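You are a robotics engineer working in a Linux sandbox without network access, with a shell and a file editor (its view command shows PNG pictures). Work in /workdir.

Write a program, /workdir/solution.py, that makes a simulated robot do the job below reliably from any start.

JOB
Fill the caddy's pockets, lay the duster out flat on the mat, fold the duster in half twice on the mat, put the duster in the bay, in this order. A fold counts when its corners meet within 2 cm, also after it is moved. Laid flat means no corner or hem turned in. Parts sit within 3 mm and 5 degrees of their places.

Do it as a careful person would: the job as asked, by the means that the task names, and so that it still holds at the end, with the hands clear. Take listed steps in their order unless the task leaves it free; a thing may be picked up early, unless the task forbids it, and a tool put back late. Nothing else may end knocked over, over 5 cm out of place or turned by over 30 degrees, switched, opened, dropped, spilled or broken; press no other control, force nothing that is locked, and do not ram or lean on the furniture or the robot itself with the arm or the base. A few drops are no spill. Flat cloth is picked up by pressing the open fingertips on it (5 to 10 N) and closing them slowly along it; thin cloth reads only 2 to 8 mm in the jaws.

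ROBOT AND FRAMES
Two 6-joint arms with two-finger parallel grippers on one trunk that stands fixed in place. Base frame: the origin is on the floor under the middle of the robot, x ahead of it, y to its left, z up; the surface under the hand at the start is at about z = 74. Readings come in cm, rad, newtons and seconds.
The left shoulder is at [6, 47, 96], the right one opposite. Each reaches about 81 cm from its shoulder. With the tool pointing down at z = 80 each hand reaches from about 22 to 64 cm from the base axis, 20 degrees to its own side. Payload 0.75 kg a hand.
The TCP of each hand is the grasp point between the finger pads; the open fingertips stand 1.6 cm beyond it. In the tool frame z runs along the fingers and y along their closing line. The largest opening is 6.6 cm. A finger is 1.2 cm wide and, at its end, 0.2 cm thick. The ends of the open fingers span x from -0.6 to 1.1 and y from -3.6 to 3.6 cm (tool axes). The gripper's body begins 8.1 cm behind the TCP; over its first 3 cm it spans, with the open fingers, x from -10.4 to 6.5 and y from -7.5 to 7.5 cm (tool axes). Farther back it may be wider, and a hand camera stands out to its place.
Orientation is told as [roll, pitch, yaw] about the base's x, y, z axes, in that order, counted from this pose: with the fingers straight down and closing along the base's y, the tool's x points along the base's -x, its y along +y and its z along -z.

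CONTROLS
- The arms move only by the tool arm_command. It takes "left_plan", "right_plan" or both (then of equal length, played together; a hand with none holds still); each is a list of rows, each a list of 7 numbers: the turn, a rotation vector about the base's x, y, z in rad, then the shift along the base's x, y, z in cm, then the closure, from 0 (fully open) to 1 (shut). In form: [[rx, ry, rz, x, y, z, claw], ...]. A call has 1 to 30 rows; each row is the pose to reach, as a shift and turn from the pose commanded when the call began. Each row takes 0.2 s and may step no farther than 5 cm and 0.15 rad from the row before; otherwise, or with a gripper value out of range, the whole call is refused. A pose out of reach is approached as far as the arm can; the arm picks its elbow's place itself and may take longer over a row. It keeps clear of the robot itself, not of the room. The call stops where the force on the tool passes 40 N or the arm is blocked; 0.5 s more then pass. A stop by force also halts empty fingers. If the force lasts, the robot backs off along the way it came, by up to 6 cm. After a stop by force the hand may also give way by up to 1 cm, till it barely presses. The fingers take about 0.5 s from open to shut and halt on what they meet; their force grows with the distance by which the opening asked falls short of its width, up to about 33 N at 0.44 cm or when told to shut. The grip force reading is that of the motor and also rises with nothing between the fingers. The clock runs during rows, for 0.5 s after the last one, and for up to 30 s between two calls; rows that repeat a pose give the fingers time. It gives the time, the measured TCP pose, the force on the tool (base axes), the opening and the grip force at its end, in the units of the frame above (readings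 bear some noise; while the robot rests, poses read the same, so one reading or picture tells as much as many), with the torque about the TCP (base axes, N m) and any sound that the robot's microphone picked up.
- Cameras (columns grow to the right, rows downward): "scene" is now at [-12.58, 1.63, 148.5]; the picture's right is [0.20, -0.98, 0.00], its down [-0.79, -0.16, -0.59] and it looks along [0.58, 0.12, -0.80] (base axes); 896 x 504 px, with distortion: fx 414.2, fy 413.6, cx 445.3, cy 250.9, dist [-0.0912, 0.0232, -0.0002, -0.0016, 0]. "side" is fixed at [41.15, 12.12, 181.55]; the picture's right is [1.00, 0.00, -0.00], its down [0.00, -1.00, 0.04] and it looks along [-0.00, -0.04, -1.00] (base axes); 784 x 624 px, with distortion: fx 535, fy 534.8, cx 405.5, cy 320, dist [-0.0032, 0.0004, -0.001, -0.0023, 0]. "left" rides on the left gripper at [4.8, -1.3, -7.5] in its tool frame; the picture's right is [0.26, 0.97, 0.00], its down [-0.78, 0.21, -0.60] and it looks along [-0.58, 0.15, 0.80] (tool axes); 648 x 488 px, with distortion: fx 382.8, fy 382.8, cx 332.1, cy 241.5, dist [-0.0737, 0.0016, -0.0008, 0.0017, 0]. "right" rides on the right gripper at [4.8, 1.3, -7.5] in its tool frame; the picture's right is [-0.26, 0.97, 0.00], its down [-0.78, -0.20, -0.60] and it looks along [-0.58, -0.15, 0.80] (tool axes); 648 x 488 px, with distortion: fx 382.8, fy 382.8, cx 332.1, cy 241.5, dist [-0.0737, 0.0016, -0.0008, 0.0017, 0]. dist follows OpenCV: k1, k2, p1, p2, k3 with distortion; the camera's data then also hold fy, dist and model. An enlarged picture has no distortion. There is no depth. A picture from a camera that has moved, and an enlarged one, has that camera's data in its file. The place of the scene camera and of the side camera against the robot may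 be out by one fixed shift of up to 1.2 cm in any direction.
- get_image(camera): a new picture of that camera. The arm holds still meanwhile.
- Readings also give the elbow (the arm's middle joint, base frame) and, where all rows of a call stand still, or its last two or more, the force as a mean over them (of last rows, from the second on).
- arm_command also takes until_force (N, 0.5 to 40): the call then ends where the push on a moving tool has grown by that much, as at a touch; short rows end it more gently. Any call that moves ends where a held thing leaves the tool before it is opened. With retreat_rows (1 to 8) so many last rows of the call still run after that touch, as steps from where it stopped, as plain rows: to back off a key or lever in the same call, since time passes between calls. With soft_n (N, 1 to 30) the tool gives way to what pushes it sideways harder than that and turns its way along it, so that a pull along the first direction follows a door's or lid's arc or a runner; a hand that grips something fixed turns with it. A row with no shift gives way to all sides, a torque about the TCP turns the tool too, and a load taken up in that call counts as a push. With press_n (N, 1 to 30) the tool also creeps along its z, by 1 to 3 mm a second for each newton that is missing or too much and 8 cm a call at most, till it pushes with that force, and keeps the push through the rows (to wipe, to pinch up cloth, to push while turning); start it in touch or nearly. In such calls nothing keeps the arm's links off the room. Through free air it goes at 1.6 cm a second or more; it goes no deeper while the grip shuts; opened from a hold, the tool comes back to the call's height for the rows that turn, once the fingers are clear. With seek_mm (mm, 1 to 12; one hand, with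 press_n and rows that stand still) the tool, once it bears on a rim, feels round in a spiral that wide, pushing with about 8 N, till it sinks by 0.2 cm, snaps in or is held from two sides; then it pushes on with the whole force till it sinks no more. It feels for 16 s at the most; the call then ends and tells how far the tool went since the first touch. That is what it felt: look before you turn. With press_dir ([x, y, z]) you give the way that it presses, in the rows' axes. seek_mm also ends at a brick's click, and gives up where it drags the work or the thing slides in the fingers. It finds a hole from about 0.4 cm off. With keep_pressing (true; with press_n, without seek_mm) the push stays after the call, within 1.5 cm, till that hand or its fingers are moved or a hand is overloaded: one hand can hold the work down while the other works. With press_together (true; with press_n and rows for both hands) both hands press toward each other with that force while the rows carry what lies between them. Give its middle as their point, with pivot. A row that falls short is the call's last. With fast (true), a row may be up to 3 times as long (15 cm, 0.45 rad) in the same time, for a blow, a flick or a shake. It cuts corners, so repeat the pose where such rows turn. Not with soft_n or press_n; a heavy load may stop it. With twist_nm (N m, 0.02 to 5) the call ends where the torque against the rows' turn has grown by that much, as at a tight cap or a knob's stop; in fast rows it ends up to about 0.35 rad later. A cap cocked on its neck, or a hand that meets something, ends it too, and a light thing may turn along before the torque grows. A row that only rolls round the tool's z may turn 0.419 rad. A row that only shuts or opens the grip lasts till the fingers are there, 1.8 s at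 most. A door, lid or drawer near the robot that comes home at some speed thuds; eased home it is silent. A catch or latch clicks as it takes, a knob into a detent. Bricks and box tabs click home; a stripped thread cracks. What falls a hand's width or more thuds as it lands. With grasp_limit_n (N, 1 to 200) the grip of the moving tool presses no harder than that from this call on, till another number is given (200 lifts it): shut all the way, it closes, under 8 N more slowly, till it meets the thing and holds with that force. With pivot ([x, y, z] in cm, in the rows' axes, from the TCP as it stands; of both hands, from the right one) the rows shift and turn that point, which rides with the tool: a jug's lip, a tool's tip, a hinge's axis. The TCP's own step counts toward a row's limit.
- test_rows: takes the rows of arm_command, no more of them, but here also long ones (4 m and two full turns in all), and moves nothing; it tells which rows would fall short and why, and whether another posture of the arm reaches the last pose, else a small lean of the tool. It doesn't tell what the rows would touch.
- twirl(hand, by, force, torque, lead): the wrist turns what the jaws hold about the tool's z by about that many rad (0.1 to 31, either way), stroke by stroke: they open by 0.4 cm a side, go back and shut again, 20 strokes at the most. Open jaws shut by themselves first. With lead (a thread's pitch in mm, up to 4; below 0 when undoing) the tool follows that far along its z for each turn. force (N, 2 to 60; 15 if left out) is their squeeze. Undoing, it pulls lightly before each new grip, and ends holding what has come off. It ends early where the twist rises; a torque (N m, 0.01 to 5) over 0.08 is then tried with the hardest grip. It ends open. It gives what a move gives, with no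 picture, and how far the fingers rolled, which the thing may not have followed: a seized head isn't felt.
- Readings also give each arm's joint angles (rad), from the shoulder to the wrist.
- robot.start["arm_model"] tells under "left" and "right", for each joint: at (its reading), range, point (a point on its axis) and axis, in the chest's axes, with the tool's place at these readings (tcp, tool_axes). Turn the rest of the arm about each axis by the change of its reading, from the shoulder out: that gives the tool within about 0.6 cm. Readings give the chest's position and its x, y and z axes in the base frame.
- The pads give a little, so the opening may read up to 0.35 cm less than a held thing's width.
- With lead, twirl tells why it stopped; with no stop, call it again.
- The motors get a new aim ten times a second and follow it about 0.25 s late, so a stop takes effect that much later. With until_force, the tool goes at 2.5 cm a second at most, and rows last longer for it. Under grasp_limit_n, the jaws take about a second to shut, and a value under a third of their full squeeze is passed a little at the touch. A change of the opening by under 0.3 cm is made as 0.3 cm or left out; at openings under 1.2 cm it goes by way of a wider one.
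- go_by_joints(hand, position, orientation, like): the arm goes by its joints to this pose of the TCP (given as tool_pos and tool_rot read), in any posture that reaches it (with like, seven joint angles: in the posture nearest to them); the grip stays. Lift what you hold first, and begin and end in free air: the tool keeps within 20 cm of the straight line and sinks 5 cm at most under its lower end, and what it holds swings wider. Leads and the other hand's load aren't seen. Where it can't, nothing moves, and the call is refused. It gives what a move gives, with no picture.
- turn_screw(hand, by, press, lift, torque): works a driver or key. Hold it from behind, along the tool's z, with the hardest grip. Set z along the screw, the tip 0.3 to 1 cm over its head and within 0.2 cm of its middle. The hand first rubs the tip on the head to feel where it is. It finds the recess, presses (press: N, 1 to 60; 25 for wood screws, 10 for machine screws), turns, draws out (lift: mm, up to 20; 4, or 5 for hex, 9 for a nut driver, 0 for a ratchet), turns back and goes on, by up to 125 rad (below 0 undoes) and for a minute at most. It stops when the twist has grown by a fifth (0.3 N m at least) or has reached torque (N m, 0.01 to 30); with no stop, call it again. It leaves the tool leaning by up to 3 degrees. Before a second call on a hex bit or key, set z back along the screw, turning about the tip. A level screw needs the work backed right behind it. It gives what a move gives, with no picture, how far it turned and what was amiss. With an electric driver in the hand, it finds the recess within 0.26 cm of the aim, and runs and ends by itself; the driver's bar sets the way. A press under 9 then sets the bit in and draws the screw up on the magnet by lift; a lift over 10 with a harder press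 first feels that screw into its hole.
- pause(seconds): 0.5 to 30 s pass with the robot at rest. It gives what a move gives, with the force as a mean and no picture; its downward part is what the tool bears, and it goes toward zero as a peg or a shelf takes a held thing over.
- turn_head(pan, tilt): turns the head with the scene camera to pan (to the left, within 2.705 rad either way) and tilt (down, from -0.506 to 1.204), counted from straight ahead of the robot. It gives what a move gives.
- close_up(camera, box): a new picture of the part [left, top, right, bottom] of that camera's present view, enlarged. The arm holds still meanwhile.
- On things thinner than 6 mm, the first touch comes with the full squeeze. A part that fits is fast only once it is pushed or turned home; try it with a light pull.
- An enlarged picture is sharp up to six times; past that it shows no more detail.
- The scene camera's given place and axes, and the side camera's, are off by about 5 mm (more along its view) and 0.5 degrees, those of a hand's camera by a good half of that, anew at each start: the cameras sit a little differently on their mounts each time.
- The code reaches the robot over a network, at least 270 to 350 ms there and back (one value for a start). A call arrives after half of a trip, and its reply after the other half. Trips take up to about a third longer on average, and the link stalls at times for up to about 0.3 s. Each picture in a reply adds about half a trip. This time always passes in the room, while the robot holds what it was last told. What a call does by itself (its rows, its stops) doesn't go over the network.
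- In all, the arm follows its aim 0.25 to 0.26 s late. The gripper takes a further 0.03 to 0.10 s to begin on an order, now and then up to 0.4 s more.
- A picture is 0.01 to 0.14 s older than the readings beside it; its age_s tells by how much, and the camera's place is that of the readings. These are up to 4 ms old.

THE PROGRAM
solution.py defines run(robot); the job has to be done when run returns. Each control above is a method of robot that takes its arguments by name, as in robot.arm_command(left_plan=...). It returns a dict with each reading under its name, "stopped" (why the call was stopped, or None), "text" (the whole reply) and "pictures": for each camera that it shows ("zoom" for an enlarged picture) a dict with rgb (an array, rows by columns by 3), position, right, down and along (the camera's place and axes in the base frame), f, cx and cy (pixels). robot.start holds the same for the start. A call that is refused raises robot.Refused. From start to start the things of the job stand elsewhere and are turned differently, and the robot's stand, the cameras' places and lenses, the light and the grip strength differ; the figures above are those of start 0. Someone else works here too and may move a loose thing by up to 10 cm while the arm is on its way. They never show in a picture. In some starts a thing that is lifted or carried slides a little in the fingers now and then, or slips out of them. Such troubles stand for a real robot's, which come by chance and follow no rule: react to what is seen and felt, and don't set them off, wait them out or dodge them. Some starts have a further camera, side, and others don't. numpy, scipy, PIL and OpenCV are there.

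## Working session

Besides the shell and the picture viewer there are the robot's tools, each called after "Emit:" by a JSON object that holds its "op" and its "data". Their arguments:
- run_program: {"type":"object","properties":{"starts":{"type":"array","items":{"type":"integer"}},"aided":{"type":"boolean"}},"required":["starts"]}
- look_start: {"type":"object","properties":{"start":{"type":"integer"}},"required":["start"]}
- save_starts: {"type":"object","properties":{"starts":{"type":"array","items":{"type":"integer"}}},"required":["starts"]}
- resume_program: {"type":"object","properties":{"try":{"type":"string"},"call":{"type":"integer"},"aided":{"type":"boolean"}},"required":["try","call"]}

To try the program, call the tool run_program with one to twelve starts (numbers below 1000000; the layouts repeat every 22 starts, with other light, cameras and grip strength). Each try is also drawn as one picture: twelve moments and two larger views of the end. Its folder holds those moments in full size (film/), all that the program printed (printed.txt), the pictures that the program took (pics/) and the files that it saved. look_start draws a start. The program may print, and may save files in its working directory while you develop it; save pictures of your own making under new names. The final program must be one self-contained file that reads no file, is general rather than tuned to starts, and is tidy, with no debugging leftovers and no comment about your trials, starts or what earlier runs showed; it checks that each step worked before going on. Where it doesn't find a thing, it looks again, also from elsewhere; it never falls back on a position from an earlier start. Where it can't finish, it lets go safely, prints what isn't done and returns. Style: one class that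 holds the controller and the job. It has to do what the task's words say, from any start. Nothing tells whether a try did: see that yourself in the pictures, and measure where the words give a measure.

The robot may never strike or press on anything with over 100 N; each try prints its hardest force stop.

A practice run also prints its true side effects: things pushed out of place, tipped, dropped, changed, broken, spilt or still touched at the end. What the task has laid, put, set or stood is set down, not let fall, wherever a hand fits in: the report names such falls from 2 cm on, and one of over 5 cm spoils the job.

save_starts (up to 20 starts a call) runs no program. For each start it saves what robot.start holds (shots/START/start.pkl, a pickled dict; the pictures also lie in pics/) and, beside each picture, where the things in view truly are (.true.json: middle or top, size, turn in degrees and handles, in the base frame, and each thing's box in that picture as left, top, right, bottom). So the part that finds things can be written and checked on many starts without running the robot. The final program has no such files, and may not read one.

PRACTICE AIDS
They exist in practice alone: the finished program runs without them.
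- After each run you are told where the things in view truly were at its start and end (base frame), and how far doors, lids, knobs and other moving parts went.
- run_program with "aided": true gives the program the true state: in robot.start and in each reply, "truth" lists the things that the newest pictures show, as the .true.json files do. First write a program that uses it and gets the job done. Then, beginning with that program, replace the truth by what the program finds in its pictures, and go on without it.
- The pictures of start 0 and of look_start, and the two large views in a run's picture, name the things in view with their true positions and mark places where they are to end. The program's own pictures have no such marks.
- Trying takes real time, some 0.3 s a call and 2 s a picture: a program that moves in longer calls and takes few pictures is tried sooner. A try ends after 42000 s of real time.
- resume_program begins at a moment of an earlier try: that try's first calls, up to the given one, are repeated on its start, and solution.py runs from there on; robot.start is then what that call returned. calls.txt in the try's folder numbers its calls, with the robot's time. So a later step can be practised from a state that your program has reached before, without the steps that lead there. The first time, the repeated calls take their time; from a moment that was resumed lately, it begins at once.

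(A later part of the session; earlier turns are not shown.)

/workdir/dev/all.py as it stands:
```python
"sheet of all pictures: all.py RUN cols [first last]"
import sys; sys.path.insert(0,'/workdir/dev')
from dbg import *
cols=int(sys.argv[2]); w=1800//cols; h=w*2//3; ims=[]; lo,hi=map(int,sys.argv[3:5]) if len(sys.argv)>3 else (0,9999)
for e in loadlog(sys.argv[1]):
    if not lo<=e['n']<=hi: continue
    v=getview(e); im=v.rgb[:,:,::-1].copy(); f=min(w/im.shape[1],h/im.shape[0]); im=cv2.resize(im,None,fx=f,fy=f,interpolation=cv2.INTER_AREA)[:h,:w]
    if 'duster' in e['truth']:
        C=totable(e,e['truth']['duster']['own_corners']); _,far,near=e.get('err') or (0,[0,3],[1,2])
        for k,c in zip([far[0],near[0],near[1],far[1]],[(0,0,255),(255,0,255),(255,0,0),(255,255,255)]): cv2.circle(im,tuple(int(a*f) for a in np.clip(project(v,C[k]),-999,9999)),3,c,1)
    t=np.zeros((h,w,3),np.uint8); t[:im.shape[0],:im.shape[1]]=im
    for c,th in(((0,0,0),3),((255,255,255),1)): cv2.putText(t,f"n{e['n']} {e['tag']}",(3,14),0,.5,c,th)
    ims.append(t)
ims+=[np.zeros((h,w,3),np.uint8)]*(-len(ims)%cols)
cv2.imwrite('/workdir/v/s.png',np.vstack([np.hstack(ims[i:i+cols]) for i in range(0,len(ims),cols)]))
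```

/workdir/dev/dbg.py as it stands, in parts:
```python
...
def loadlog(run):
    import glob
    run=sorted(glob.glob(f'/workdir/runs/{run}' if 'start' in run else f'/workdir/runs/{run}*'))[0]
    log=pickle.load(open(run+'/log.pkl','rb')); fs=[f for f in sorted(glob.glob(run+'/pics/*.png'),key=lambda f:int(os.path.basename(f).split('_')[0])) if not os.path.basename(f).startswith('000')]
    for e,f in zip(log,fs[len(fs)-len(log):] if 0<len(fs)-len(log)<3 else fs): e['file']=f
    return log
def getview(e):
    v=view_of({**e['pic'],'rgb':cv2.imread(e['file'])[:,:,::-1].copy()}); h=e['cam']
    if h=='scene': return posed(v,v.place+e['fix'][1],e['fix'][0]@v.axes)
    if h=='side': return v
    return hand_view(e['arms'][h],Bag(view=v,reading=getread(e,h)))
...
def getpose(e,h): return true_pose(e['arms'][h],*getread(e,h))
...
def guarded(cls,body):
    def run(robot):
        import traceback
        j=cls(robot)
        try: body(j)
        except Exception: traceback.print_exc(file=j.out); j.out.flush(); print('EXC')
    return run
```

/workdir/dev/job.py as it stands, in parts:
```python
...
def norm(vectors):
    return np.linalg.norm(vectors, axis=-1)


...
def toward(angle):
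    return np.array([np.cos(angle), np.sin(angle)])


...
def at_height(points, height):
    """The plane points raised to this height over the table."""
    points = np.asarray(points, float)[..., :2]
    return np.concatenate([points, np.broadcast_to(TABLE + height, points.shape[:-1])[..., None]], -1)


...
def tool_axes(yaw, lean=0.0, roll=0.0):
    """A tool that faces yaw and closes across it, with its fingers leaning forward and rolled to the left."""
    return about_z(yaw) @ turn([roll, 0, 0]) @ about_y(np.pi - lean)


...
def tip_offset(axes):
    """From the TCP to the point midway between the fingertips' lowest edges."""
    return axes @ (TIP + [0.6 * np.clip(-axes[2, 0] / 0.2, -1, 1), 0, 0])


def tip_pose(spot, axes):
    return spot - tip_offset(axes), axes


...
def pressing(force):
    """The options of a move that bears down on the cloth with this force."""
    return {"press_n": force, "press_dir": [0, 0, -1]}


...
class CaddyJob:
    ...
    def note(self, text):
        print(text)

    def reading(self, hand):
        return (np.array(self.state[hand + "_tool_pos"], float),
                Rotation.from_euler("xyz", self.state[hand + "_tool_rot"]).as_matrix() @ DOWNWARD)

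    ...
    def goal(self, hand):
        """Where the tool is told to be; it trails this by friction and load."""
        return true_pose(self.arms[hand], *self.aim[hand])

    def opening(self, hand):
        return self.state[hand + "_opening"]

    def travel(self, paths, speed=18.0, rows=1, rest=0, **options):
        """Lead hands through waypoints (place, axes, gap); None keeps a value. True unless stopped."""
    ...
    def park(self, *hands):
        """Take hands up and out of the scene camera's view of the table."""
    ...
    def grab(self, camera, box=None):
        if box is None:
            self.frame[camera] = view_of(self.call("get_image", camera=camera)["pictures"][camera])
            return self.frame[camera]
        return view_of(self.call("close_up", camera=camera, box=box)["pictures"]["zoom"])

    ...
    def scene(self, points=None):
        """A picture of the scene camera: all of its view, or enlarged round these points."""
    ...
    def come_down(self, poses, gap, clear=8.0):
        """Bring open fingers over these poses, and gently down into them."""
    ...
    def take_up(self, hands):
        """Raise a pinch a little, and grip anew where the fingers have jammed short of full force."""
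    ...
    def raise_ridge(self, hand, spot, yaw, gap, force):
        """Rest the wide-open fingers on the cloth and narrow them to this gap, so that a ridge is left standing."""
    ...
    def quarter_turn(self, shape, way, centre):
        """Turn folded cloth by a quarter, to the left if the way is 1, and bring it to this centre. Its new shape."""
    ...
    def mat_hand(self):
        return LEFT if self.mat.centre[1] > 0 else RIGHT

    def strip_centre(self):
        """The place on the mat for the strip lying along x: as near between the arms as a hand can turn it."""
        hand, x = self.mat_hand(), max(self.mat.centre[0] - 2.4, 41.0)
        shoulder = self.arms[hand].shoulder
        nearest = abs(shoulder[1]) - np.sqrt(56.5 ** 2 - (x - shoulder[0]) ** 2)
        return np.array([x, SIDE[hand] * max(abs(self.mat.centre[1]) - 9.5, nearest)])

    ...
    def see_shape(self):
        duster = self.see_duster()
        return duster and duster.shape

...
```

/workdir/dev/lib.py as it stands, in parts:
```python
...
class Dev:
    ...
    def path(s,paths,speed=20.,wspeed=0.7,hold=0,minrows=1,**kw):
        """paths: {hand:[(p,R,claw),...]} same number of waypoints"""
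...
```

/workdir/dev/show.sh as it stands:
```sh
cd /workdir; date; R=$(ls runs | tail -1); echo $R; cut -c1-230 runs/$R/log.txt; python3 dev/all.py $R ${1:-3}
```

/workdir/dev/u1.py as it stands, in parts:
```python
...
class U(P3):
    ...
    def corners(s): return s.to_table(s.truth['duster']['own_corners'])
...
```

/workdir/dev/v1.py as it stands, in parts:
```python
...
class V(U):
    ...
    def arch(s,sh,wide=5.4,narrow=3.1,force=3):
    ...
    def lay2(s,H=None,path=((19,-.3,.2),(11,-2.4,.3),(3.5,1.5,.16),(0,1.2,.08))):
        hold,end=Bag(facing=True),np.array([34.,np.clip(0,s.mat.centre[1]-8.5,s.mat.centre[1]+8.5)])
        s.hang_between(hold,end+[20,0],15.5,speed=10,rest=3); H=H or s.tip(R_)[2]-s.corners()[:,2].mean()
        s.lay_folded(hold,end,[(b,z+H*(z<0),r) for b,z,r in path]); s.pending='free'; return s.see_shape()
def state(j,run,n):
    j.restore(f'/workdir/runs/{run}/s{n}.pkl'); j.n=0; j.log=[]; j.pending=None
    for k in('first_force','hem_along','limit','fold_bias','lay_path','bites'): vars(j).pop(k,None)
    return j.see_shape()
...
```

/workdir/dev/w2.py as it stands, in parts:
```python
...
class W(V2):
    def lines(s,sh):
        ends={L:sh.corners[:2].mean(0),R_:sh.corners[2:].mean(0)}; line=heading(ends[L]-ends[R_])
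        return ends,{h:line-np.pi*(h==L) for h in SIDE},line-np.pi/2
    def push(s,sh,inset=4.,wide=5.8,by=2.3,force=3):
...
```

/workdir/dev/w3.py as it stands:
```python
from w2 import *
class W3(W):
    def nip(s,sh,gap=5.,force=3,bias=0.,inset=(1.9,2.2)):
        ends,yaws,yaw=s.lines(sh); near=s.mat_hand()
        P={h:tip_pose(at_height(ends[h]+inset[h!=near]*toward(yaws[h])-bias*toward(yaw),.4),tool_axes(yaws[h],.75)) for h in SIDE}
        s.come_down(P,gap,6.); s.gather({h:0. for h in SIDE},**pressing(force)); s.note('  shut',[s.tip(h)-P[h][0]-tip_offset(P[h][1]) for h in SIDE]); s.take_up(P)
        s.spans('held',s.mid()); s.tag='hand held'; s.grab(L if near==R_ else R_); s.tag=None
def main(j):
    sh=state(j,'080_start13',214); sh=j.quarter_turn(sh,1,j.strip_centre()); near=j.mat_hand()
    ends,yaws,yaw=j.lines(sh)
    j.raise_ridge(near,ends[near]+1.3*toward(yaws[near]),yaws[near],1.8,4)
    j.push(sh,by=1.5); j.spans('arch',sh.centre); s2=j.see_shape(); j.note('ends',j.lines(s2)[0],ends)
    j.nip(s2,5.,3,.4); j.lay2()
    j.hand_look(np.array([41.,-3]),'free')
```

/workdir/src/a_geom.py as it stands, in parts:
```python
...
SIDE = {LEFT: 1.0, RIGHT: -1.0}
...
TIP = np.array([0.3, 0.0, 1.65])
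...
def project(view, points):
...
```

View /workdir/v/s.png

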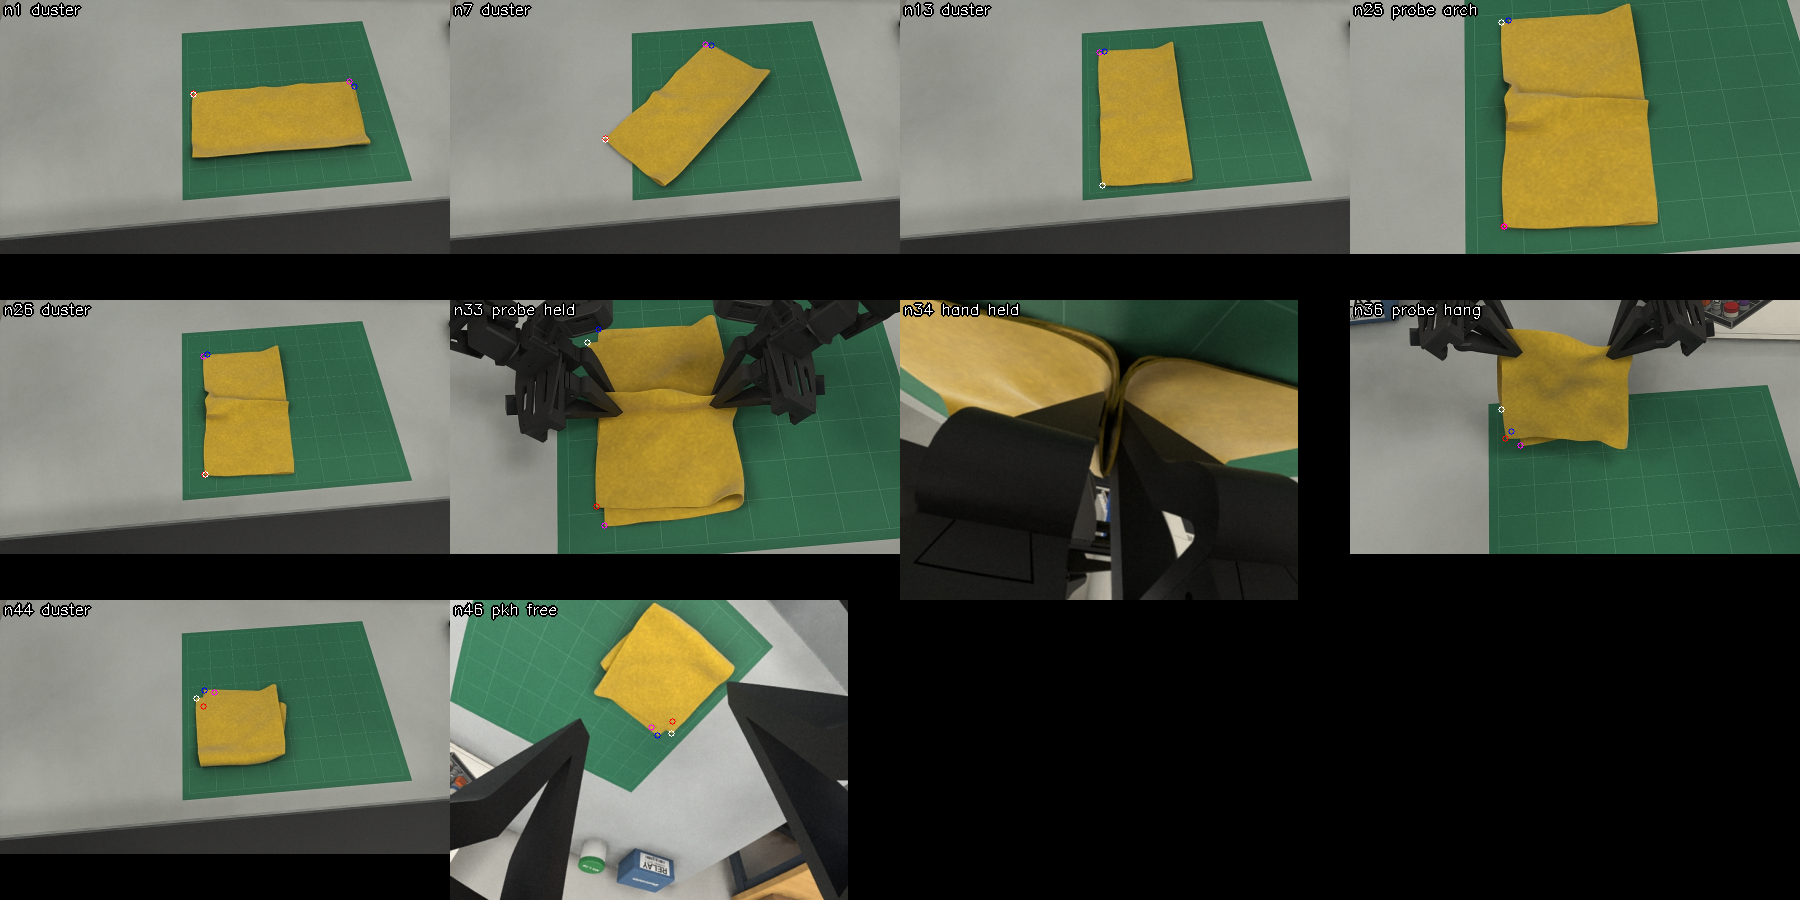

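```bash
cd /workdir; cat > dev/w4.py <<'EOF'
from w3 import *
class W4(W3):
    def sp(s,tag):
        s.scene(box(s.c,17)); C=s.corners()[s.order]; o,i=norm(C[0]-C[3]),norm(C[1]-C[2]); s.note('SPAN',tag,'outer %.2f inner %.2f'%(s.o-o,s.i-i),'F',s.state['right_wrist_force'],'z %.2f'%(s.tip(R_)[2]-74),s.opening(R_)); s.o,s.i=o,i
    def stroke(s,h,a,b,F):
        s.travel({h:[(None,None,g) for g in np.r_[[a]*3,np.linspace(a,b,4)[1:]]]},rest=1,**pressing(F)); s.aim[h][0][2]=s.reading(h)[0][2]
def main(j):
    sh=state(j,'080_start13',214); j.c=sh.centre; j.o=j.i=0; j.sp('start')
    h=R_; c=sh.corners.mean(0); j.raise_ridge(h,c+[-5.8,0],sh.yaw,2.5,4)
    s2=Bag(corners=sh.corners+[3,0],yaw=sh.yaw); m=j.arch(s2,5.8,4.6); j.park(L); j.sp('arch')
    spot=at_height([c[0]+5,m[1]],.4)
    for lean,Fs in((.75,(8,16)),(0.,(3,8,16))):
        j.come_down({h:tip_pose(spot,tool_axes(sh.yaw,lean))},6.4,5.); g=6.4
        for F in Fs: j.stroke(h,g,g-1.3,F); g-=1.3; j.sp(f'lean {lean} F {F}')
        j.aim[h]=j.reading(h); j.travel({h:[(j.goal(h)[0]+1*UP,),(j.goal(h)[0]+2*UP,None,6.4),(j.goal(h)[0]+6*UP,)]},speed=9); j.sp('off')
EOF
cat > solution.py <<'EOF'
import sys; sys.path.insert(0,'/workdir/dev')
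from w4 import *
run=guarded(W4,main)
EOF
python3 -c "import solution"
```

```text
(no output)
```

Emit:
{"op": "resume_program", "data": {"try": "080_start13", "call": 214, "aided": true}}

```text
start 13: the program ran to its end; ended at 512 s after 35 calls; force stops 0; side effects: none; picture: runs/087_start13/film.png
truly, at the start (base frame, cm): lens cleaner bottle middle [37.5, -38.2, 78.8], turned -21.0 degrees; pocket line tester middle [43.2, -41.3, 77.4], turned -94.0 degrees; pocket torch middle [62.9, -43.1, 77.8], turned -32.0 degrees; fuse case middle [31.1, -31.7, 75.8], turned 34.0 degrees; spare lock relay middle [45.8, -33.5, 75.9], turned 110.0 degrees; spare push switch middle [60.8, -34.4, 75.8], turned -40.0 degrees; small screw pot middle [27.8, -39.3, 76.0], turned -7.0 degrees; duster middle [50.4, 15.9, 75.9], its own corners [[53.9, 23.5, 74.1], [53.9, 15.9, 74.1], [42.9, 4.3, 74.1], [55.6, 15.5, 74.6]], 24% lying open; mat top [44.6, -11.0, 74.0], turned -90.0 degrees; bay top [50.6, -57.5, 74.4], turned -90.0 degrees; service caddy middle [43.8, -57.5, 75.2], turned -90.0 degrees
truly, at the end (base frame, cm): lens cleaner bottle middle [37.6, -50.8, 79.2], turned -21.0 degrees; pocket line tester middle [37.6, -57.6, 77.8], turned -90.0 degrees; pocket torch middle [37.6, -64.4, 78.2], turned -137.0 degrees; fuse case middle [31.0, -50.1, 76.2], turned -91.0 degrees; spare lock relay middle [31.0, -55.4, 76.3], turned 90.0 degrees; spare push switch middle [30.9, -59.9, 76.2], turned 50.0 degrees; small screw pot middle [30.9, -64.9, 76.4], turned -82.0 degrees; duster middle [40.2, -8.1, 74.3], its own corners [[48.4, 5.1, 74.2], [46.8, -22.1, 74.5], [46.2, -22.8, 74.1], [48.3, 5.3, 74.1]], 51% lying open; mat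 top [44.6, -11.0, 74.0], turned -90.0 degrees; bay top [50.6, -57.5, 74.4], turned -90.0 degrees; leaflet middle [80.4, -37.9, 87.3], turned -97.0 degrees
```

```bash
cd /workdir; sh dev/show.sh 4
```

```text
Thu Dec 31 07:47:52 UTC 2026
087_start13
[1|p1|t445|r2] LOOK 0.49 at [-4.1   1.82] [14.01 29.86 14.11 30.13] 0 [0.59 0.26 0.15 0.79] 0.64 0.03 true 0.49 top 1.9 [29.0, 1.3, 29.6, 0.2, 29.7, 28.9]
[2|p2|t445|r4] SPAN start outer -29.00 inner -29.61 F [-2.3, 0.2, -2.7] z 26.63 6.6
[5|p2|t454|r19]   at r e=[-0.16  0.02 -0.07] lean=-1 F=1.9
[10|p2|t469|r68]   at l e=[ 0.09 -0.09  0.04] lean=-1 F=3.1 r e=[-0.21 -0.11 -0.14] lean=-1 F=2.3
[11|p2|t471|r77]   tips [array([0.06, 5.7 ]), array([-0.16, -5.91])] [array([0.87, 4.3 ]), array([ 0.36, -4.59])]
[13|p3|t473|r83] ERR arch max 27.5 top 2.3 [ 0.1 -0.1] [ -0.62 -27.5 ] [  0.08 -26.7 ]
[13|p3|t473|r83]    spans outer 26.7 inner 27.4
[15|p4|t478|r89] SPAN arch outer 2.30 inner 2.20 F [3.1, 1.4, -3.2] z 8.20 0.0
[18|p4|t485|r101]   at r e=[-0.1  -0.02  0.01] lean=43 F=1.6
[20|p5|t488|r114] SPAN lean 0.75 F 8 outer 1.19 inner 1.21 F [-1.6, -1.9, 8.6] z 0.07 4.97
[22|p6|t491|r130] SPAN lean 0.75 F 16 outer 1.58 inner 1.60 F [-4.3, -3.1, 17.1] z 0.04 3.67
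[24|p7|t493|r140] SPAN off outer -3.08 inner -3.10 F [1.7, 4.0, -3.2] z 3.16 6.36
[27|p7|t499|r153]   at r e=[0.06 0.06 0.08] lean=0 F=2.0
[29|p8|t502|r165] SPAN lean 0.0 F 3 outer 1.60 inner 1.60 F [-0.9, 0.3, 6.7] z 0.10 5.09
[31|p9|t505|r183] SPAN lean 0.0 F 8 outer 1.50 inner 1.40 F [-4.7, -4.6, 9.3] z 0.10 3.72
[33|p10|t509|r202] SPAN lean 0.0 F 16 outer 1.78 inner 1.46 F [0.6, 0.8, 15.9] z 0.10 2.35
[35|p11|t511|r211] SPAN off outer -5.12 inner -4.93 F [0.2, 0.3, -2.2] z 2.75 6.34
```

View /workdir/v/s.png

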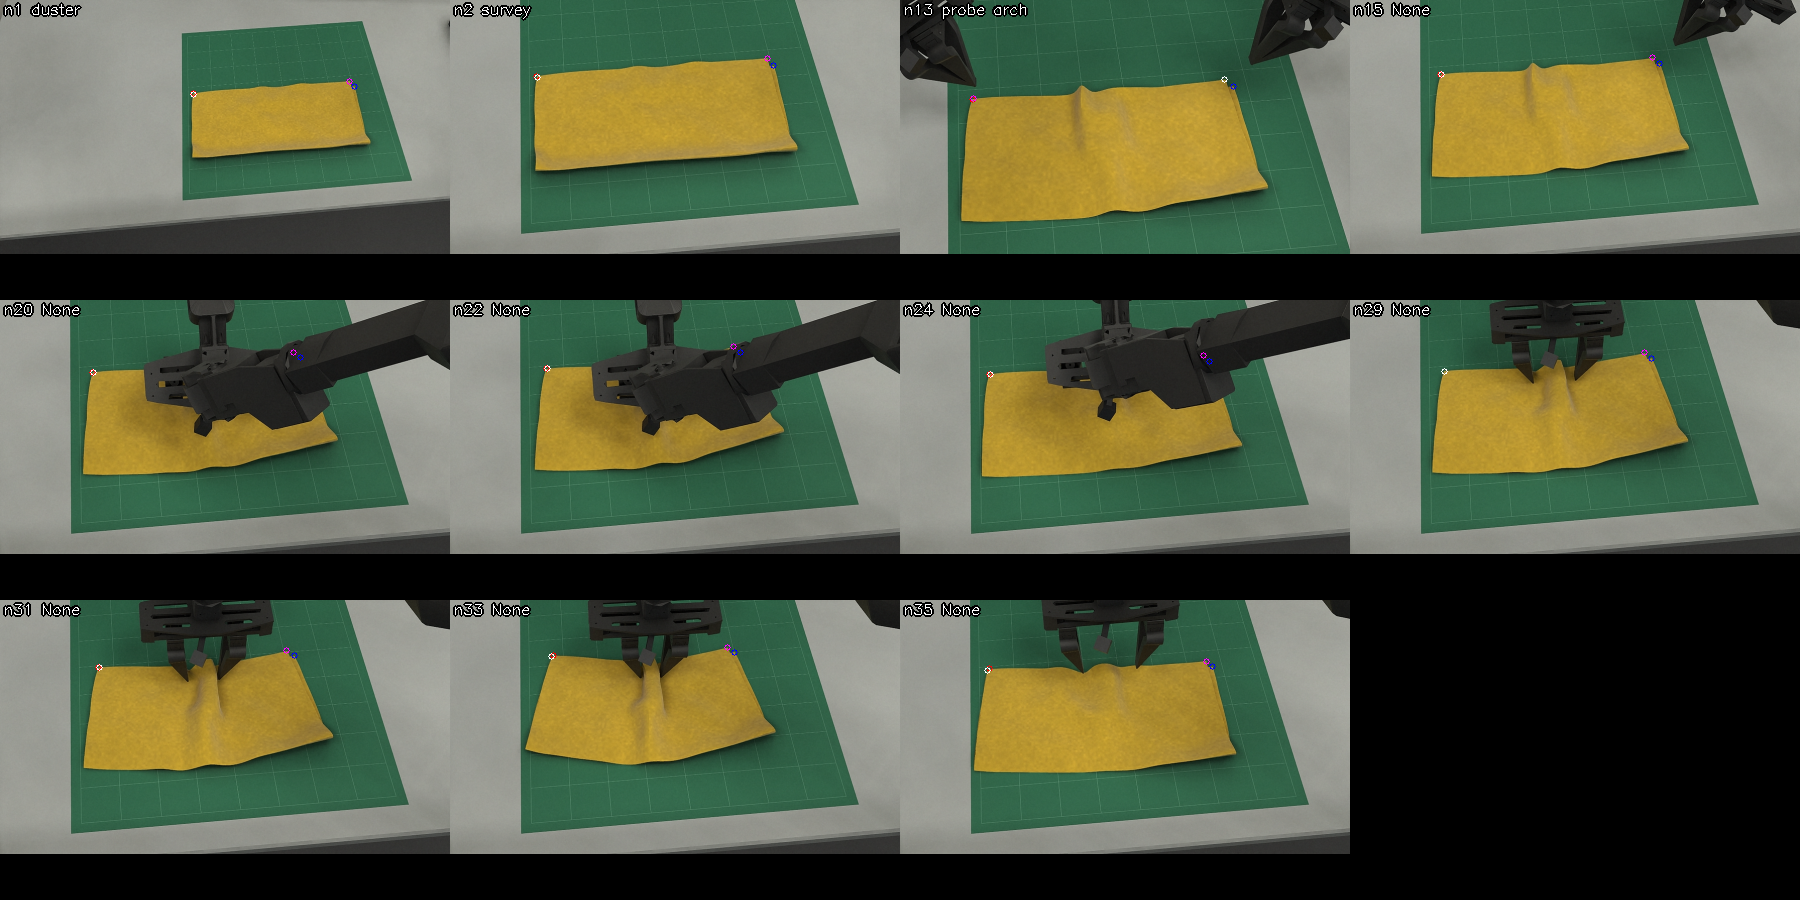

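```bash
cd /workdir; cat > dev/w5.py <<'EOF'
from w4 import *
class W5(W4):
    def nip(s,sh,gaps,force,bias=0.,inset=(1.9,2.2),probe=True):
        ends,yaws,yaw=s.lines(sh); near=s.mat_hand()
        P={h:tip_pose(at_height(ends[h]+inset[h!=near]*toward(yaws[h])-bias*toward(yaw),.4),tool_axes(yaws[h],.75)) for h in SIDE}
        s.come_down(P,gaps[0][0],6.); s.sp('down')
        for G in gaps:
            s.travel({h:[(None,None,g) for g in G] for h in SIDE},rest=1,**pressing(force))
            for h in SIDE: s.aim[h][0][2]=s.reading(h)[0][2]
            s.sp(f'to {G[-1]} '+str([s.tip(h)-P[h][0]-tip_offset(P[h][1]) for h in SIDE])+str(s.opening(L)))
        s.take_up(P); s.sp('up'); s.tag='hand held'; s.grab(L if near==R_ else R_); s.tag=None
def main(j):
    sh=state(j,'080_start13',214); sh=j.quarter_turn(sh,1,j.strip_centre()); near=j.mat_hand(); j.c=sh.centre; j.o=j.i=0; j.sp('start')
    j.push(sh,3.5,4.8,1.2); j.sp('arch'); s2=j.see_shape(); j.note('ends',j.lines(s2)[0],j.lines(sh)[0])
    j.nip(s2,([6.,6,6,6,5.5,5,4.5,4],[4,3.5,3,2.5],[2.5,2,1.6,1.3],[1.3,.55,0,0]),8,.4); j.lay2()
EOF
cat > solution.py <<'EOF'
import sys; sys.path.insert(0,'/workdir/dev')
from w5 import *
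run=guarded(W5,main)
EOF
python3 -c "import solution"
```

```text
(no output)
```

Emit:
{"op": "resume_program", "data": {"try": "080_start13", "call": 214, "aided": true}}

```text
start 13: the program ran to its end; ended at 558 s after 49 calls; force stops 0; side effects: none; picture: runs/088_start13/film.png
truly, at the start (base frame, cm): lens cleaner bottle middle [37.5, -38.2, 78.8], turned -21.0 degrees; pocket line tester middle [43.2, -41.3, 77.4], turned -94.0 degrees; pocket torch middle [62.9, -43.1, 77.8], turned -32.0 degrees; fuse case middle [31.1, -31.7, 75.8], turned 34.0 degrees; spare lock relay middle [45.8, -33.5, 75.9], turned 110.0 degrees; spare push switch middle [60.8, -34.4, 75.8], turned -40.0 degrees; small screw pot middle [27.8, -39.3, 76.0], turned -7.0 degrees; duster middle [50.4, 15.9, 75.9], its own corners [[53.9, 23.5, 74.1], [53.9, 15.9, 74.1], [42.9, 4.3, 74.1], [55.6, 15.5, 74.6]], 24% lying open; mat top [44.6, -11.0, 74.0], turned -90.0 degrees; bay top [50.6, -57.5, 74.4], turned -90.0 degrees; service caddy middle [43.8, -57.5, 75.2], turned -90.0 degrees
truly, at the end (base frame, cm): lens cleaner bottle middle [37.6, -50.8, 79.2], turned -21.0 degrees; pocket line tester middle [37.6, -57.6, 77.8], turned -90.0 degrees; pocket torch middle [37.6, -64.4, 78.2], turned -137.0 degrees; fuse case middle [31.0, -50.1, 76.2], turned -91.0 degrees; spare lock relay middle [31.0, -55.4, 76.3], turned 90.0 degrees; spare push switch middle [30.9, -59.9, 76.2], turned 50.0 degrees; small screw pot middle [30.9, -64.9, 76.4], turned -82.0 degrees; duster middle [39.7, -1.9, 74.5], its own corners [[44.6, 5.0, 74.1], [45.9, 6.2, 74.4], [46.4, 6.2, 74.1], [45.2, 4.9, 74.2]], 27% lying open; mat top [44.6, -11.0, 74.0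], turned -90.0 degrees; bay top [50.6, -57.5, 74.4], turned -90.0 degrees; service caddy middle [43.8, -57.5, 75.2], turned -90.0 degrees
```

```bash
cd /workdir; sh dev/show.sh 4
```

```text
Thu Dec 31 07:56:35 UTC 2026
088_start13
[1|p1|t445|r2] LOOK 0.49 at [-4.1   1.82] [14.01 29.86 14.11 30.13] 0 [0.59 0.26 0.15 0.79] 0.64 0.03 true 0.49 top 1.9 [29.0, 1.3, 29.6, 0.2, 29.7, 28.9]
[4|p1|t453|r12]   at r e=[0.15 0.24 0.24] lean=0 F=1.9
[7|p2|t461|r36] LOOK 0.50 at [-1.76  7.68] [29.28 14.53 29.83 14.34] -36 [0.53 0.43 0.68 0.22] 1.28 0.04 true 0.52 top 1.9 [28.4, 1.3, 29.0, 0.3, 29.1, 28.2]
[10|p2|t469|r47]   at r e=[ 0.22 -0.05  0.09] lean=0 F=1.7
[13|p3|t476|r75] LOOK 0.51 at [-1.77  8.09] [29.38 14.92 29.48 14.67] -8 [0.58 0.36 0.75 0.07] 1.49 0.04 true 0.51 top 1.9 [28.4, 1.2, 29.1, 0.2, 29.1, 28.4]
[14|p4|t476|r77] SPAN start outer -28.44 inner -29.11 F [1.2, -0.5, -1.3] z 26.27 6.53
[17|p4|t485|r93]   at l e=[-0.06 -0.1   0.02] lean=-1 F=2.6 r e=[0.   0.05 0.03] lean=-1 F=2.6
[18|p4|t488|r107]   tips [array([-4.8 ,  0.71]), array([ 4.74, -0.76])] [array([-3.39,  0.04]), array([ 4.61, -0.63])]
[22|p5|t495|r124] SPAN arch outer 2.19 inner 2.21 F [1.3, -0.5, -0.8] z 25.99 6.6
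[23|p6|t495|r126] LOOK 0.50 at [-1.67  7.95] [27.17 15.13 30.36 14.77] -7 [0.21 0.2  1.45 0.67] 1.29 0.14 true 0.5 top 2.4 [26.2, 1.3, 26.9, 0.2, 27.0, 26.1]
[23|p6|t495|r126] ends {'left': array([43.4 ,  3.78]), 'right': array([ 41.18, -10.91])} {'left': array([43.44,  4.01]), 'right': array([ 40.94, -10.57])}
[26|p6|t504|r144]   at l e=[ 0.32 -0.12  0.41] lean=43 F=1.7 r e=[0.02 0.02 0.06] lean=43 F=2.3
[27|p7|t504|r146] SPAN down outer 0.00 inner 0.00 F [-1.7, -0.9, 2.3] z 0.46 6.0
[29|p8|t512|r185] SPAN to 4 [array([ 0.53, -0.51, -0.1 ]), array([ 0.61,  0.51, -0.36])]4.03 outer 1.70 inner 1.79 F [-0.7, 0.9, 8.4] z 0.04 3.96
[31|p9|t516|r211] SPAN to 2.5 [array([ 0.47, -0.64, -0.12]), array([ 0.53,  0.64, -0.37])]2.47 outer 1.81 inner 1.16 F [-2.4, -1.7, 10.0] z 0.03 2.33
[32|p9|t519|r230]    STOPPED stopped in row 4 (right hand): the held thing left the tool; the commanded pose is now the measured one
[34|p10|t520|r248] SPAN to 1.3 [array([ 0.48, -0.72, -0.08]), array([ 0.61,  0.67, -0.27])]1.15 outer 1.64 inner 1.67 F [0.2, 0.7, 0.6] z 0.13 1.13
[36|p11|t528|r302] SPAN to 0 [array([ 0.9 , -1.15, -0.13]), array([ 1.05,  1.01, -0.37])]0.6 outer 0.61 inner 0.74 F [-2.8, -2.4, 9.5] z 0.03 0.38
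[37|p11|t531|r315]   up l [43.02  1.02 74.47] o=0.43 g=27.9 r [41.58 -8.39 74.89] o=0.38 g=20.6
[38|p12|t531|r318] SPAN up outer 0.17 inner 0.91 F [2.4, 2.0, -4.3] z 0.89 0.38
[41|p14|t536|r349] ERR hang max 4.5 top 19.5 [ 0.2 -0.1] [2.49 1.32] [4.39 1.13]
[41|p14|t536|r349]    H [10.29 10.19 10.89 10.09] width 10.3
[49|p15|t558|r446] LOOK 0.26 at [-4.48  8.9 ] [14.68 14.39 14.88 16.21] 8 [0.38 0.39 0.28 1.13] 0.98 0.12 true 0.27 top 2.4 [1.8, 0.6, 1.8, 0.6, 2.2, 1.5]
[49|p15|t558|r446] ERR free max 2.2 top 2.4 [ 0.6 -0.1] [1.79 1.21] [1.29 1.21]
```

View /workdir/v/s.png

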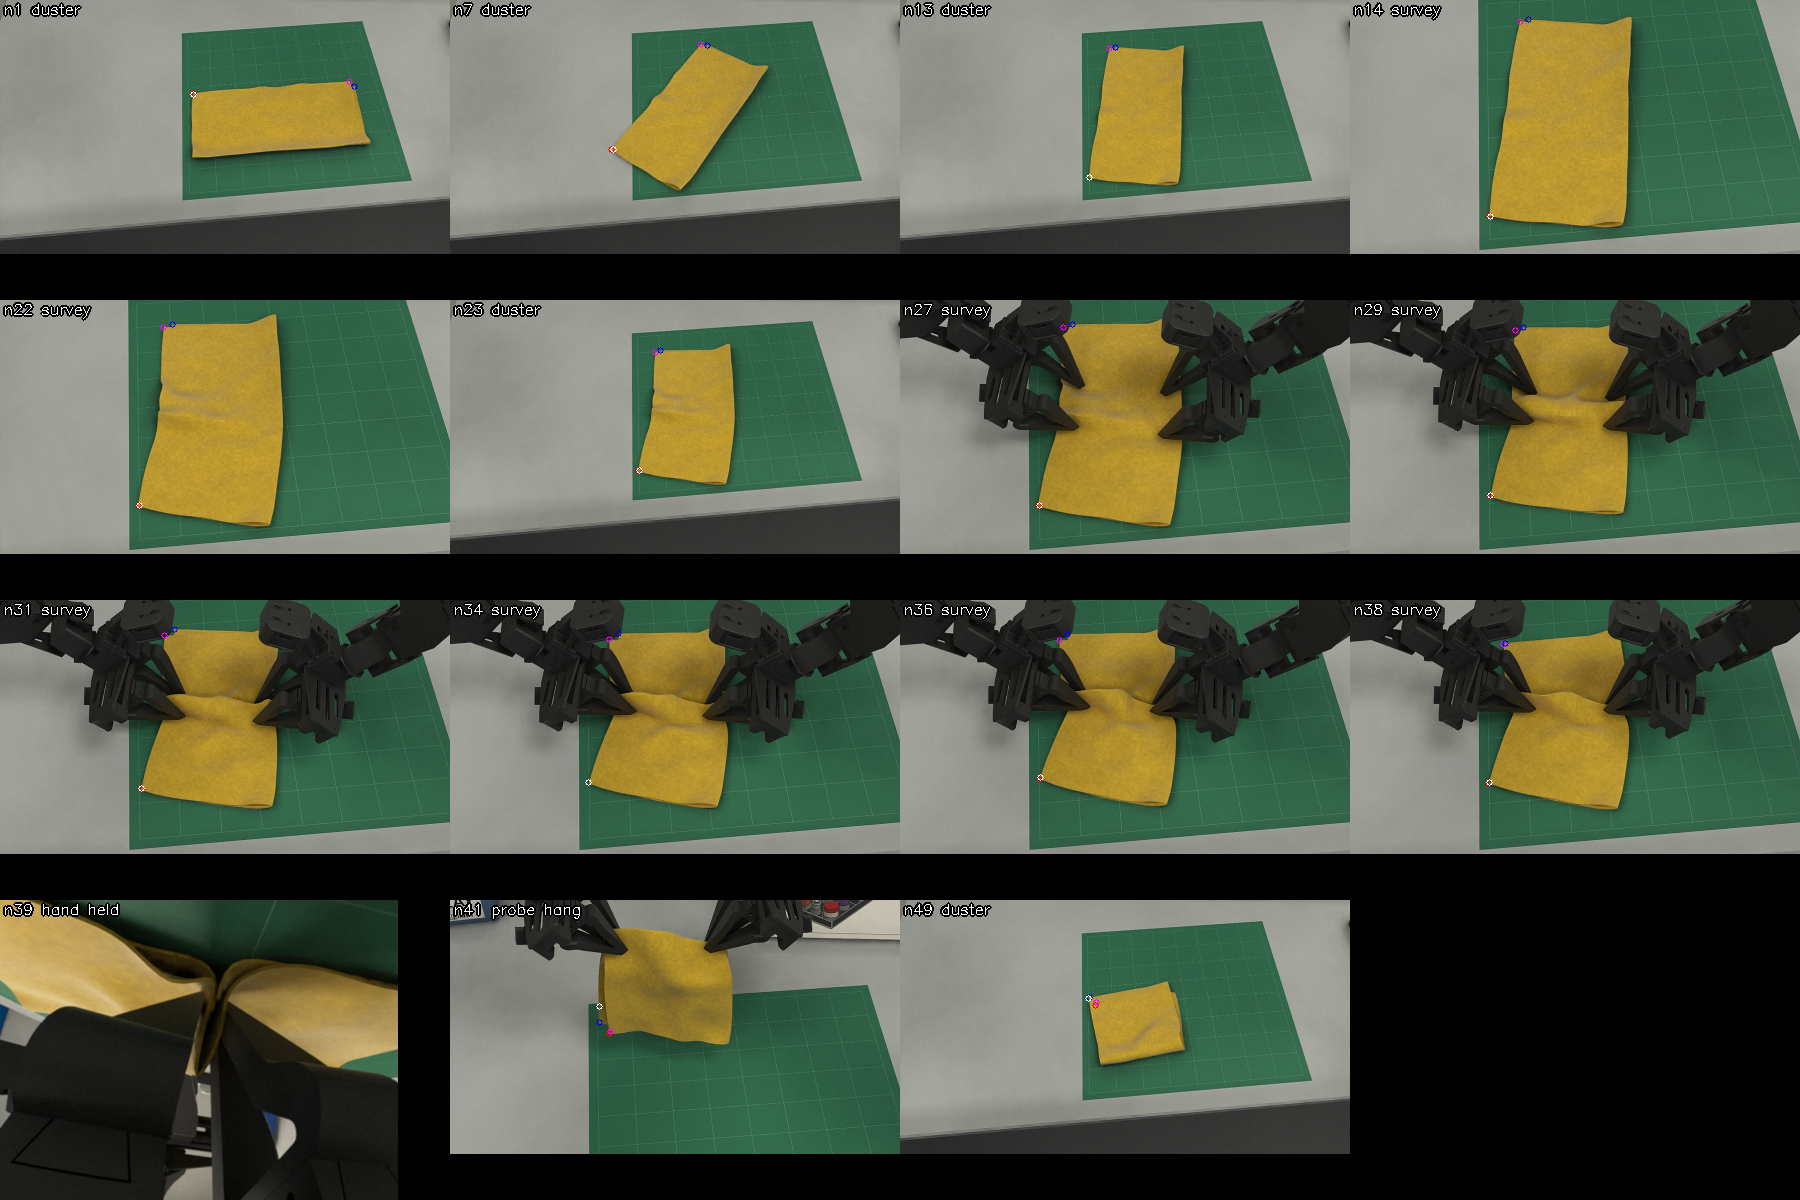

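```bash
cd /workdir; sed -n 185,208p src/a_geom.py; grep -n "^TIP\|^TABLE\|^FULL_GAP" src/a_geom.py; cat > /tmp/tp.py <<'EOF'
import sys; sys.path.insert(0,'/workdir/dev')
from dbg import *
log=loadlog('088_start13'); ims=[]
for e in log:
    if e['n'] in(27,29):
        v=getview(e); im=cv2.resize(v.rgb[:,:,::-1],None,fx=3,fy=3,interpolation=cv2.INTER_CUBIC); P=[]
        for h in SIDE:
            p,a=getpose(e,h); g=e['read'][h+'_opening']
            for sy in(-1,1):
                for x in(-.6,.6):
                    q=p+a@(TIP+[x,sy*g/2,0]); u=(project(v,q)+.5)*3-.5; P.append(u); cv2.circle(im,tuple(int(k) for k in u),3,(0,0,255) if x>0 else(255,255,0),-1)
        c=np.mean(P,0).astype(int); ims.append(im[c[1]-300:c[1]+300,c[0]-450:c[0]+450]); print(v.rgb.shape,norm(project(v,p)-project(v,p+[1,0,0])))
cv2.imwrite('v/s.png',np.hstack(ims))
EOF
python3 /tmp/tp.py
```

```text
    points = []
    for z in (1.65, 0.8, *np.arange(0.0, -7.1, -1.0)):
        half, thick = min(0.6 + 0.27 * (1.7 - z), 2.4), min(0.25 + 0.52 * (1.7 - z), 4.0)
        points += [[0.3 + x, side * (gap / 2 + y), z] for x in np.linspace(-half, half, 2 if z > 0 else 4)
                   for side in (-1, 1) for y in np.linspace(0, thick, 2 if z > -2 else 3)]
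    blocks = [((-2, -0.5, 1, 2.5), np.linspace(-7.5, 7.5, 11), (-8, -11)),
              ((3.7, 5.1, 6.5), np.linspace(-2.7, 2.7, 5), (-5.6, -7.1, -8.6)),
              (np.linspace(-12, -3.5, 7), np.linspace(-3, 3, 5), (-8, -11.5, -15)),
              ((-4, 0, 4), (-4, 0, 4), (-15, -20, -23))]
    return np.array(points + [[x, y, z] for xs, ys, zs in blocks for x in xs for y in ys for z in zs], float)


def body(place, axes, gap):
    return place + hull_of(gap) @ axes.T


def tip_offset(axes):
    """From the TCP to the point midway between the fingertips' lowest edges."""
    return axes @ (TIP + [0.6 * np.clip(-axes[2, 0] / 0.2, -1, 1), 0, 0])


def tip_pose(spot, axes):
    return spot - tip_offset(axes), axes

23:TABLE = 74.0
25:FULL_GAP = 6.59
26:TIP = np.array([0.3, 0.0, 1.65])
(506, 896, 3) 13.706909674657268
(506, 896, 3) 13.579013506104728
```

View /workdir/v/s.png

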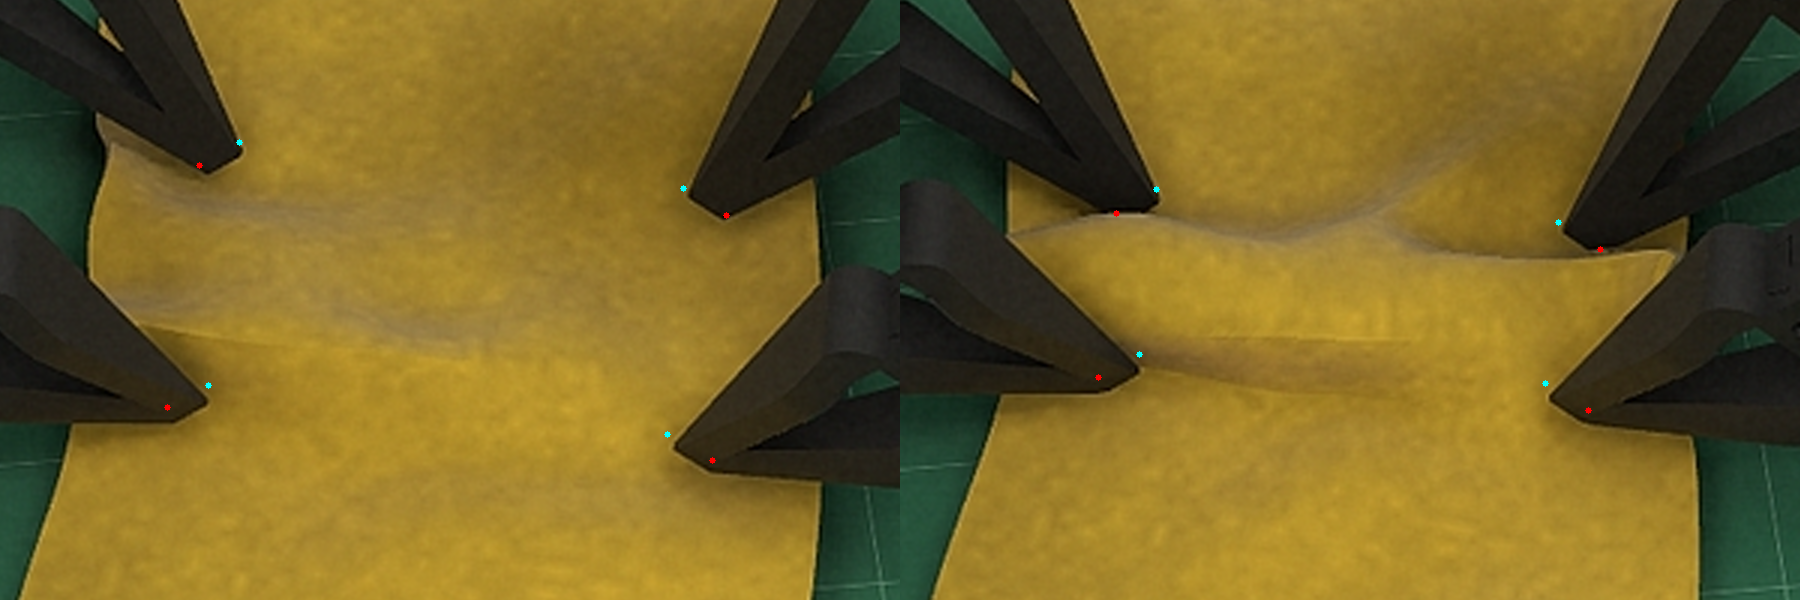

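```bash
cd /workdir; cat > dev/w6.py <<'EOF'
from w5 import *
class W6(W5):
    def nip(s,sh,strokes,force,bias=0.,inset=(1.4,1.5)):
        ends,yaws,yaw=s.lines(sh); near=s.mat_hand(); other=L if near==R_ else R_
        P={h:tip_pose(at_height(ends[h]+inset[h!=near]*toward(yaws[h])-bias*toward(yaw),.35),tool_axes(yaws[h],.75)) for h in SIDE}
        s.come_down(P,strokes[0][0][0],6.); s.sp('down')
        for A,B in strokes:
            s.travel({near:[(None,None,g) for g in A],other:[(None,None,g) for g in B]},rest=1,**pressing(force))
            for h in SIDE: s.aim[h][0][2]=s.reading(h)[0][2]
            s.sp(f'to {A[-1]} {B[-1]} '+str([s.tip(h)-P[h][0]-tip_offset(P[h][1]) for h in SIDE])+str(s.opening(L)))
        s.take_up(P); s.sp('up'); s.tag='hand held'; s.grab(other); s.tag=None
def main(j):
    sh=state(j,'080_start13',214); sh=j.quarter_turn(sh,1,j.strip_centre()); near=j.mat_hand(); j.c=sh.centre; j.o=j.i=0; j.sp('start')
    j.nip(sh,(([6.4]*4+[5.8,5.2,4.6,4,3.4],[6.4]*9),([3.4]*6,[6.4,5.8,5.2,4.6,4,3.4]),([3.4,2.8,2.2,1.6,1.3,.55,0],)*2),9,.8); j.lay2()
EOF
cat > solution.py <<'EOF'
import sys; sys.path.insert(0,'/workdir/dev')
from w6 import *
run=guarded(W6,main)
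EOF
python3 -c "import solution"
```

```text
(no output)
```

Emit:
{"op": "resume_program", "data": {"try": "080_start13", "call": 214, "aided": true}}

```text
start 13: the program ran to its end; ended at 527 s after 36 calls; force stops 0; side effects: none; picture: runs/089_start13/film.png
truly, at the start (base frame, cm): lens cleaner bottle middle [37.5, -38.2, 78.8], turned -21.0 degrees; pocket line tester middle [43.2, -41.3, 77.4], turned -94.0 degrees; pocket torch middle [62.9, -43.1, 77.8], turned -32.0 degrees; fuse case middle [31.1, -31.7, 75.8], turned 34.0 degrees; spare lock relay middle [45.8, -33.5, 75.9], turned 110.0 degrees; spare push switch middle [60.8, -34.4, 75.8], turned -40.0 degrees; small screw pot middle [27.8, -39.3, 76.0], turned -7.0 degrees; duster middle [50.4, 15.9, 75.9], its own corners [[53.9, 23.5, 74.1], [53.9, 15.9, 74.1], [42.9, 4.3, 74.1], [55.6, 15.5, 74.6]], 24% lying open; mat top [44.6, -11.0, 74.0], turned -90.0 degrees; bay top [50.6, -57.5, 74.4], turned -90.0 degrees; service caddy middle [43.8, -57.5, 75.2], turned -90.0 degrees
truly, at the end (base frame, cm): lens cleaner bottle middle [37.6, -50.8, 79.2], turned -21.0 degrees; pocket line tester middle [37.6, -57.6, 77.8], turned -90.0 degrees; pocket torch middle [37.6, -64.4, 78.2], turned -137.0 degrees; fuse case middle [31.0, -50.1, 76.2], turned -91.0 degrees; spare lock relay middle [31.0, -55.4, 76.3], turned 90.0 degrees; spare push switch middle [30.9, -59.9, 76.2], turned 50.0 degrees; small screw pot middle [30.9, -64.9, 76.4], turned -82.0 degrees; duster middle [39.3, -3.8, 74.6], its own corners [[43.0, 3.8, 74.1], [47.5, 3.3, 74.1], [51.3, -1.4, 74.1], [47.1, -0.8, 74.1]], 33% lying open; mat top [44.6, -11.0, 74.0], turned -90.0 degrees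; bay top [50.6, -57.5, 74.4], turned -90.0 degrees; service caddy middle [43.8, -57.5, 75.2], turned -90.0 degrees
```

```bash
cd /workdir; sh dev/show.sh 4
```

```text
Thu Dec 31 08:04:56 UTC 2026
089_start13
[1|p1|t445|r3] LOOK 0.49 at [-4.1   1.82] [14.01 29.86 14.11 30.13] 0 [0.59 0.26 0.15 0.79] 0.64 0.03 true 0.49 top 1.9 [29.0, 1.3, 29.6, 0.2, 29.7, 28.9]
[4|p1|t453|r19]   at r e=[0.09 0.11 0.07] lean=0 F=1.7
[7|p2|t461|r66] LOOK 0.50 at [-1.83  8.09] [29.26 14.53 29.84 14.35] -36 [0.55 0.43 0.72 0.23] 1.28 0.04 true 0.51 top 1.9 [28.3, 1.2, 29.0, 0.2, 29.0, 28.3]
[10|p2|t469|r81]   at r e=[-0.06 -0.04 -0.09] lean=0 F=1.4
[13|p3|t477|r114] LOOK 0.51 at [-1.97  8.2 ] [29.6  14.96 29.54 14.66] -7 [0.59 0.48 0.62 0.15] 1.37 0.03 true 0.51 top 1.8 [28.8, 1.3, 29.3, 0.2, 29.4, 28.7]
[14|p4|t477|r116] SPAN start outer -28.77 inner -29.33 F [1.2, -0.6, -1.6] z 26.36 6.6
[17|p4|t487|r133]   at l e=[0.1  0.03 0.03] lean=43 F=2.4 r e=[ 0.01 -0.03  0.03] lean=43 F=1.9
[18|p5|t487|r137] SPAN down outer 0.20 inner 0.12 F [-2.7, -0.5, 1.9] z 0.38 6.29
[20|p6|t492|r196] SPAN to 3.4 6.4 [array([ 0.4 , -0.38, -0.07]), array([ 0.58,  0.49, -0.33])]6.31 outer -0.03 inner -0.03 F [-0.4, -0.5, 11.3] z 0.02 3.36
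[22|p7|t495|r235] SPAN to 3.4 3.4 [array([ 0.51, -0.51, -0.09]), array([ 0.6 ,  0.49, -0.32])]3.38 outer 3.18 inner 3.11 F [-1.5, -0.7, 10.3] z 0.03 3.38
[24|p8|t499|r271] SPAN to 0 0 [array([ 0.49, -0.6 , -0.08]), array([ 0.57,  0.61, -0.09])]1.25 outer 2.22 inner 1.53 F [-1.4, -1.3, 11.9] z 0.26 1.01
[25|p8|t502|r283]   up l [41.86  2.7  74.59] o=1.22 g=24.8 r [39.97 -9.06 74.96] o=0.43 g=28.6
[26|p9|t502|r286] SPAN up outer -0.79 inner -0.78 F [1.2, 3.0, -2.7] z 0.96 0.43
[29|p11|t506|r311] ERR hang max 6.2 top 17.4 [-0.48 -2.3 ] [ 2.32 -2.98] [ 4.1  -0.67]
[29|p11|t506|r311]    H [10.35 12.75 15.25 12.65] width 12.7
[36|p12|t527|r381] LOOK 0.30 at [-4.06  7.32] [21.24 15.66 14.35 16.07] -11 [3.8  1.53 0.07 0.21] 3.06 0.34 true 0.33 top 3.0 [4.5, 6.0, 4.2, 6.2, 9.8, 4.1]
[36|p12|t527|r381] ERR free max 9.8 top 3.0 [ 4.13 -4.57] [ 8.33 -5.14] [ 4.5  -0.47]
```

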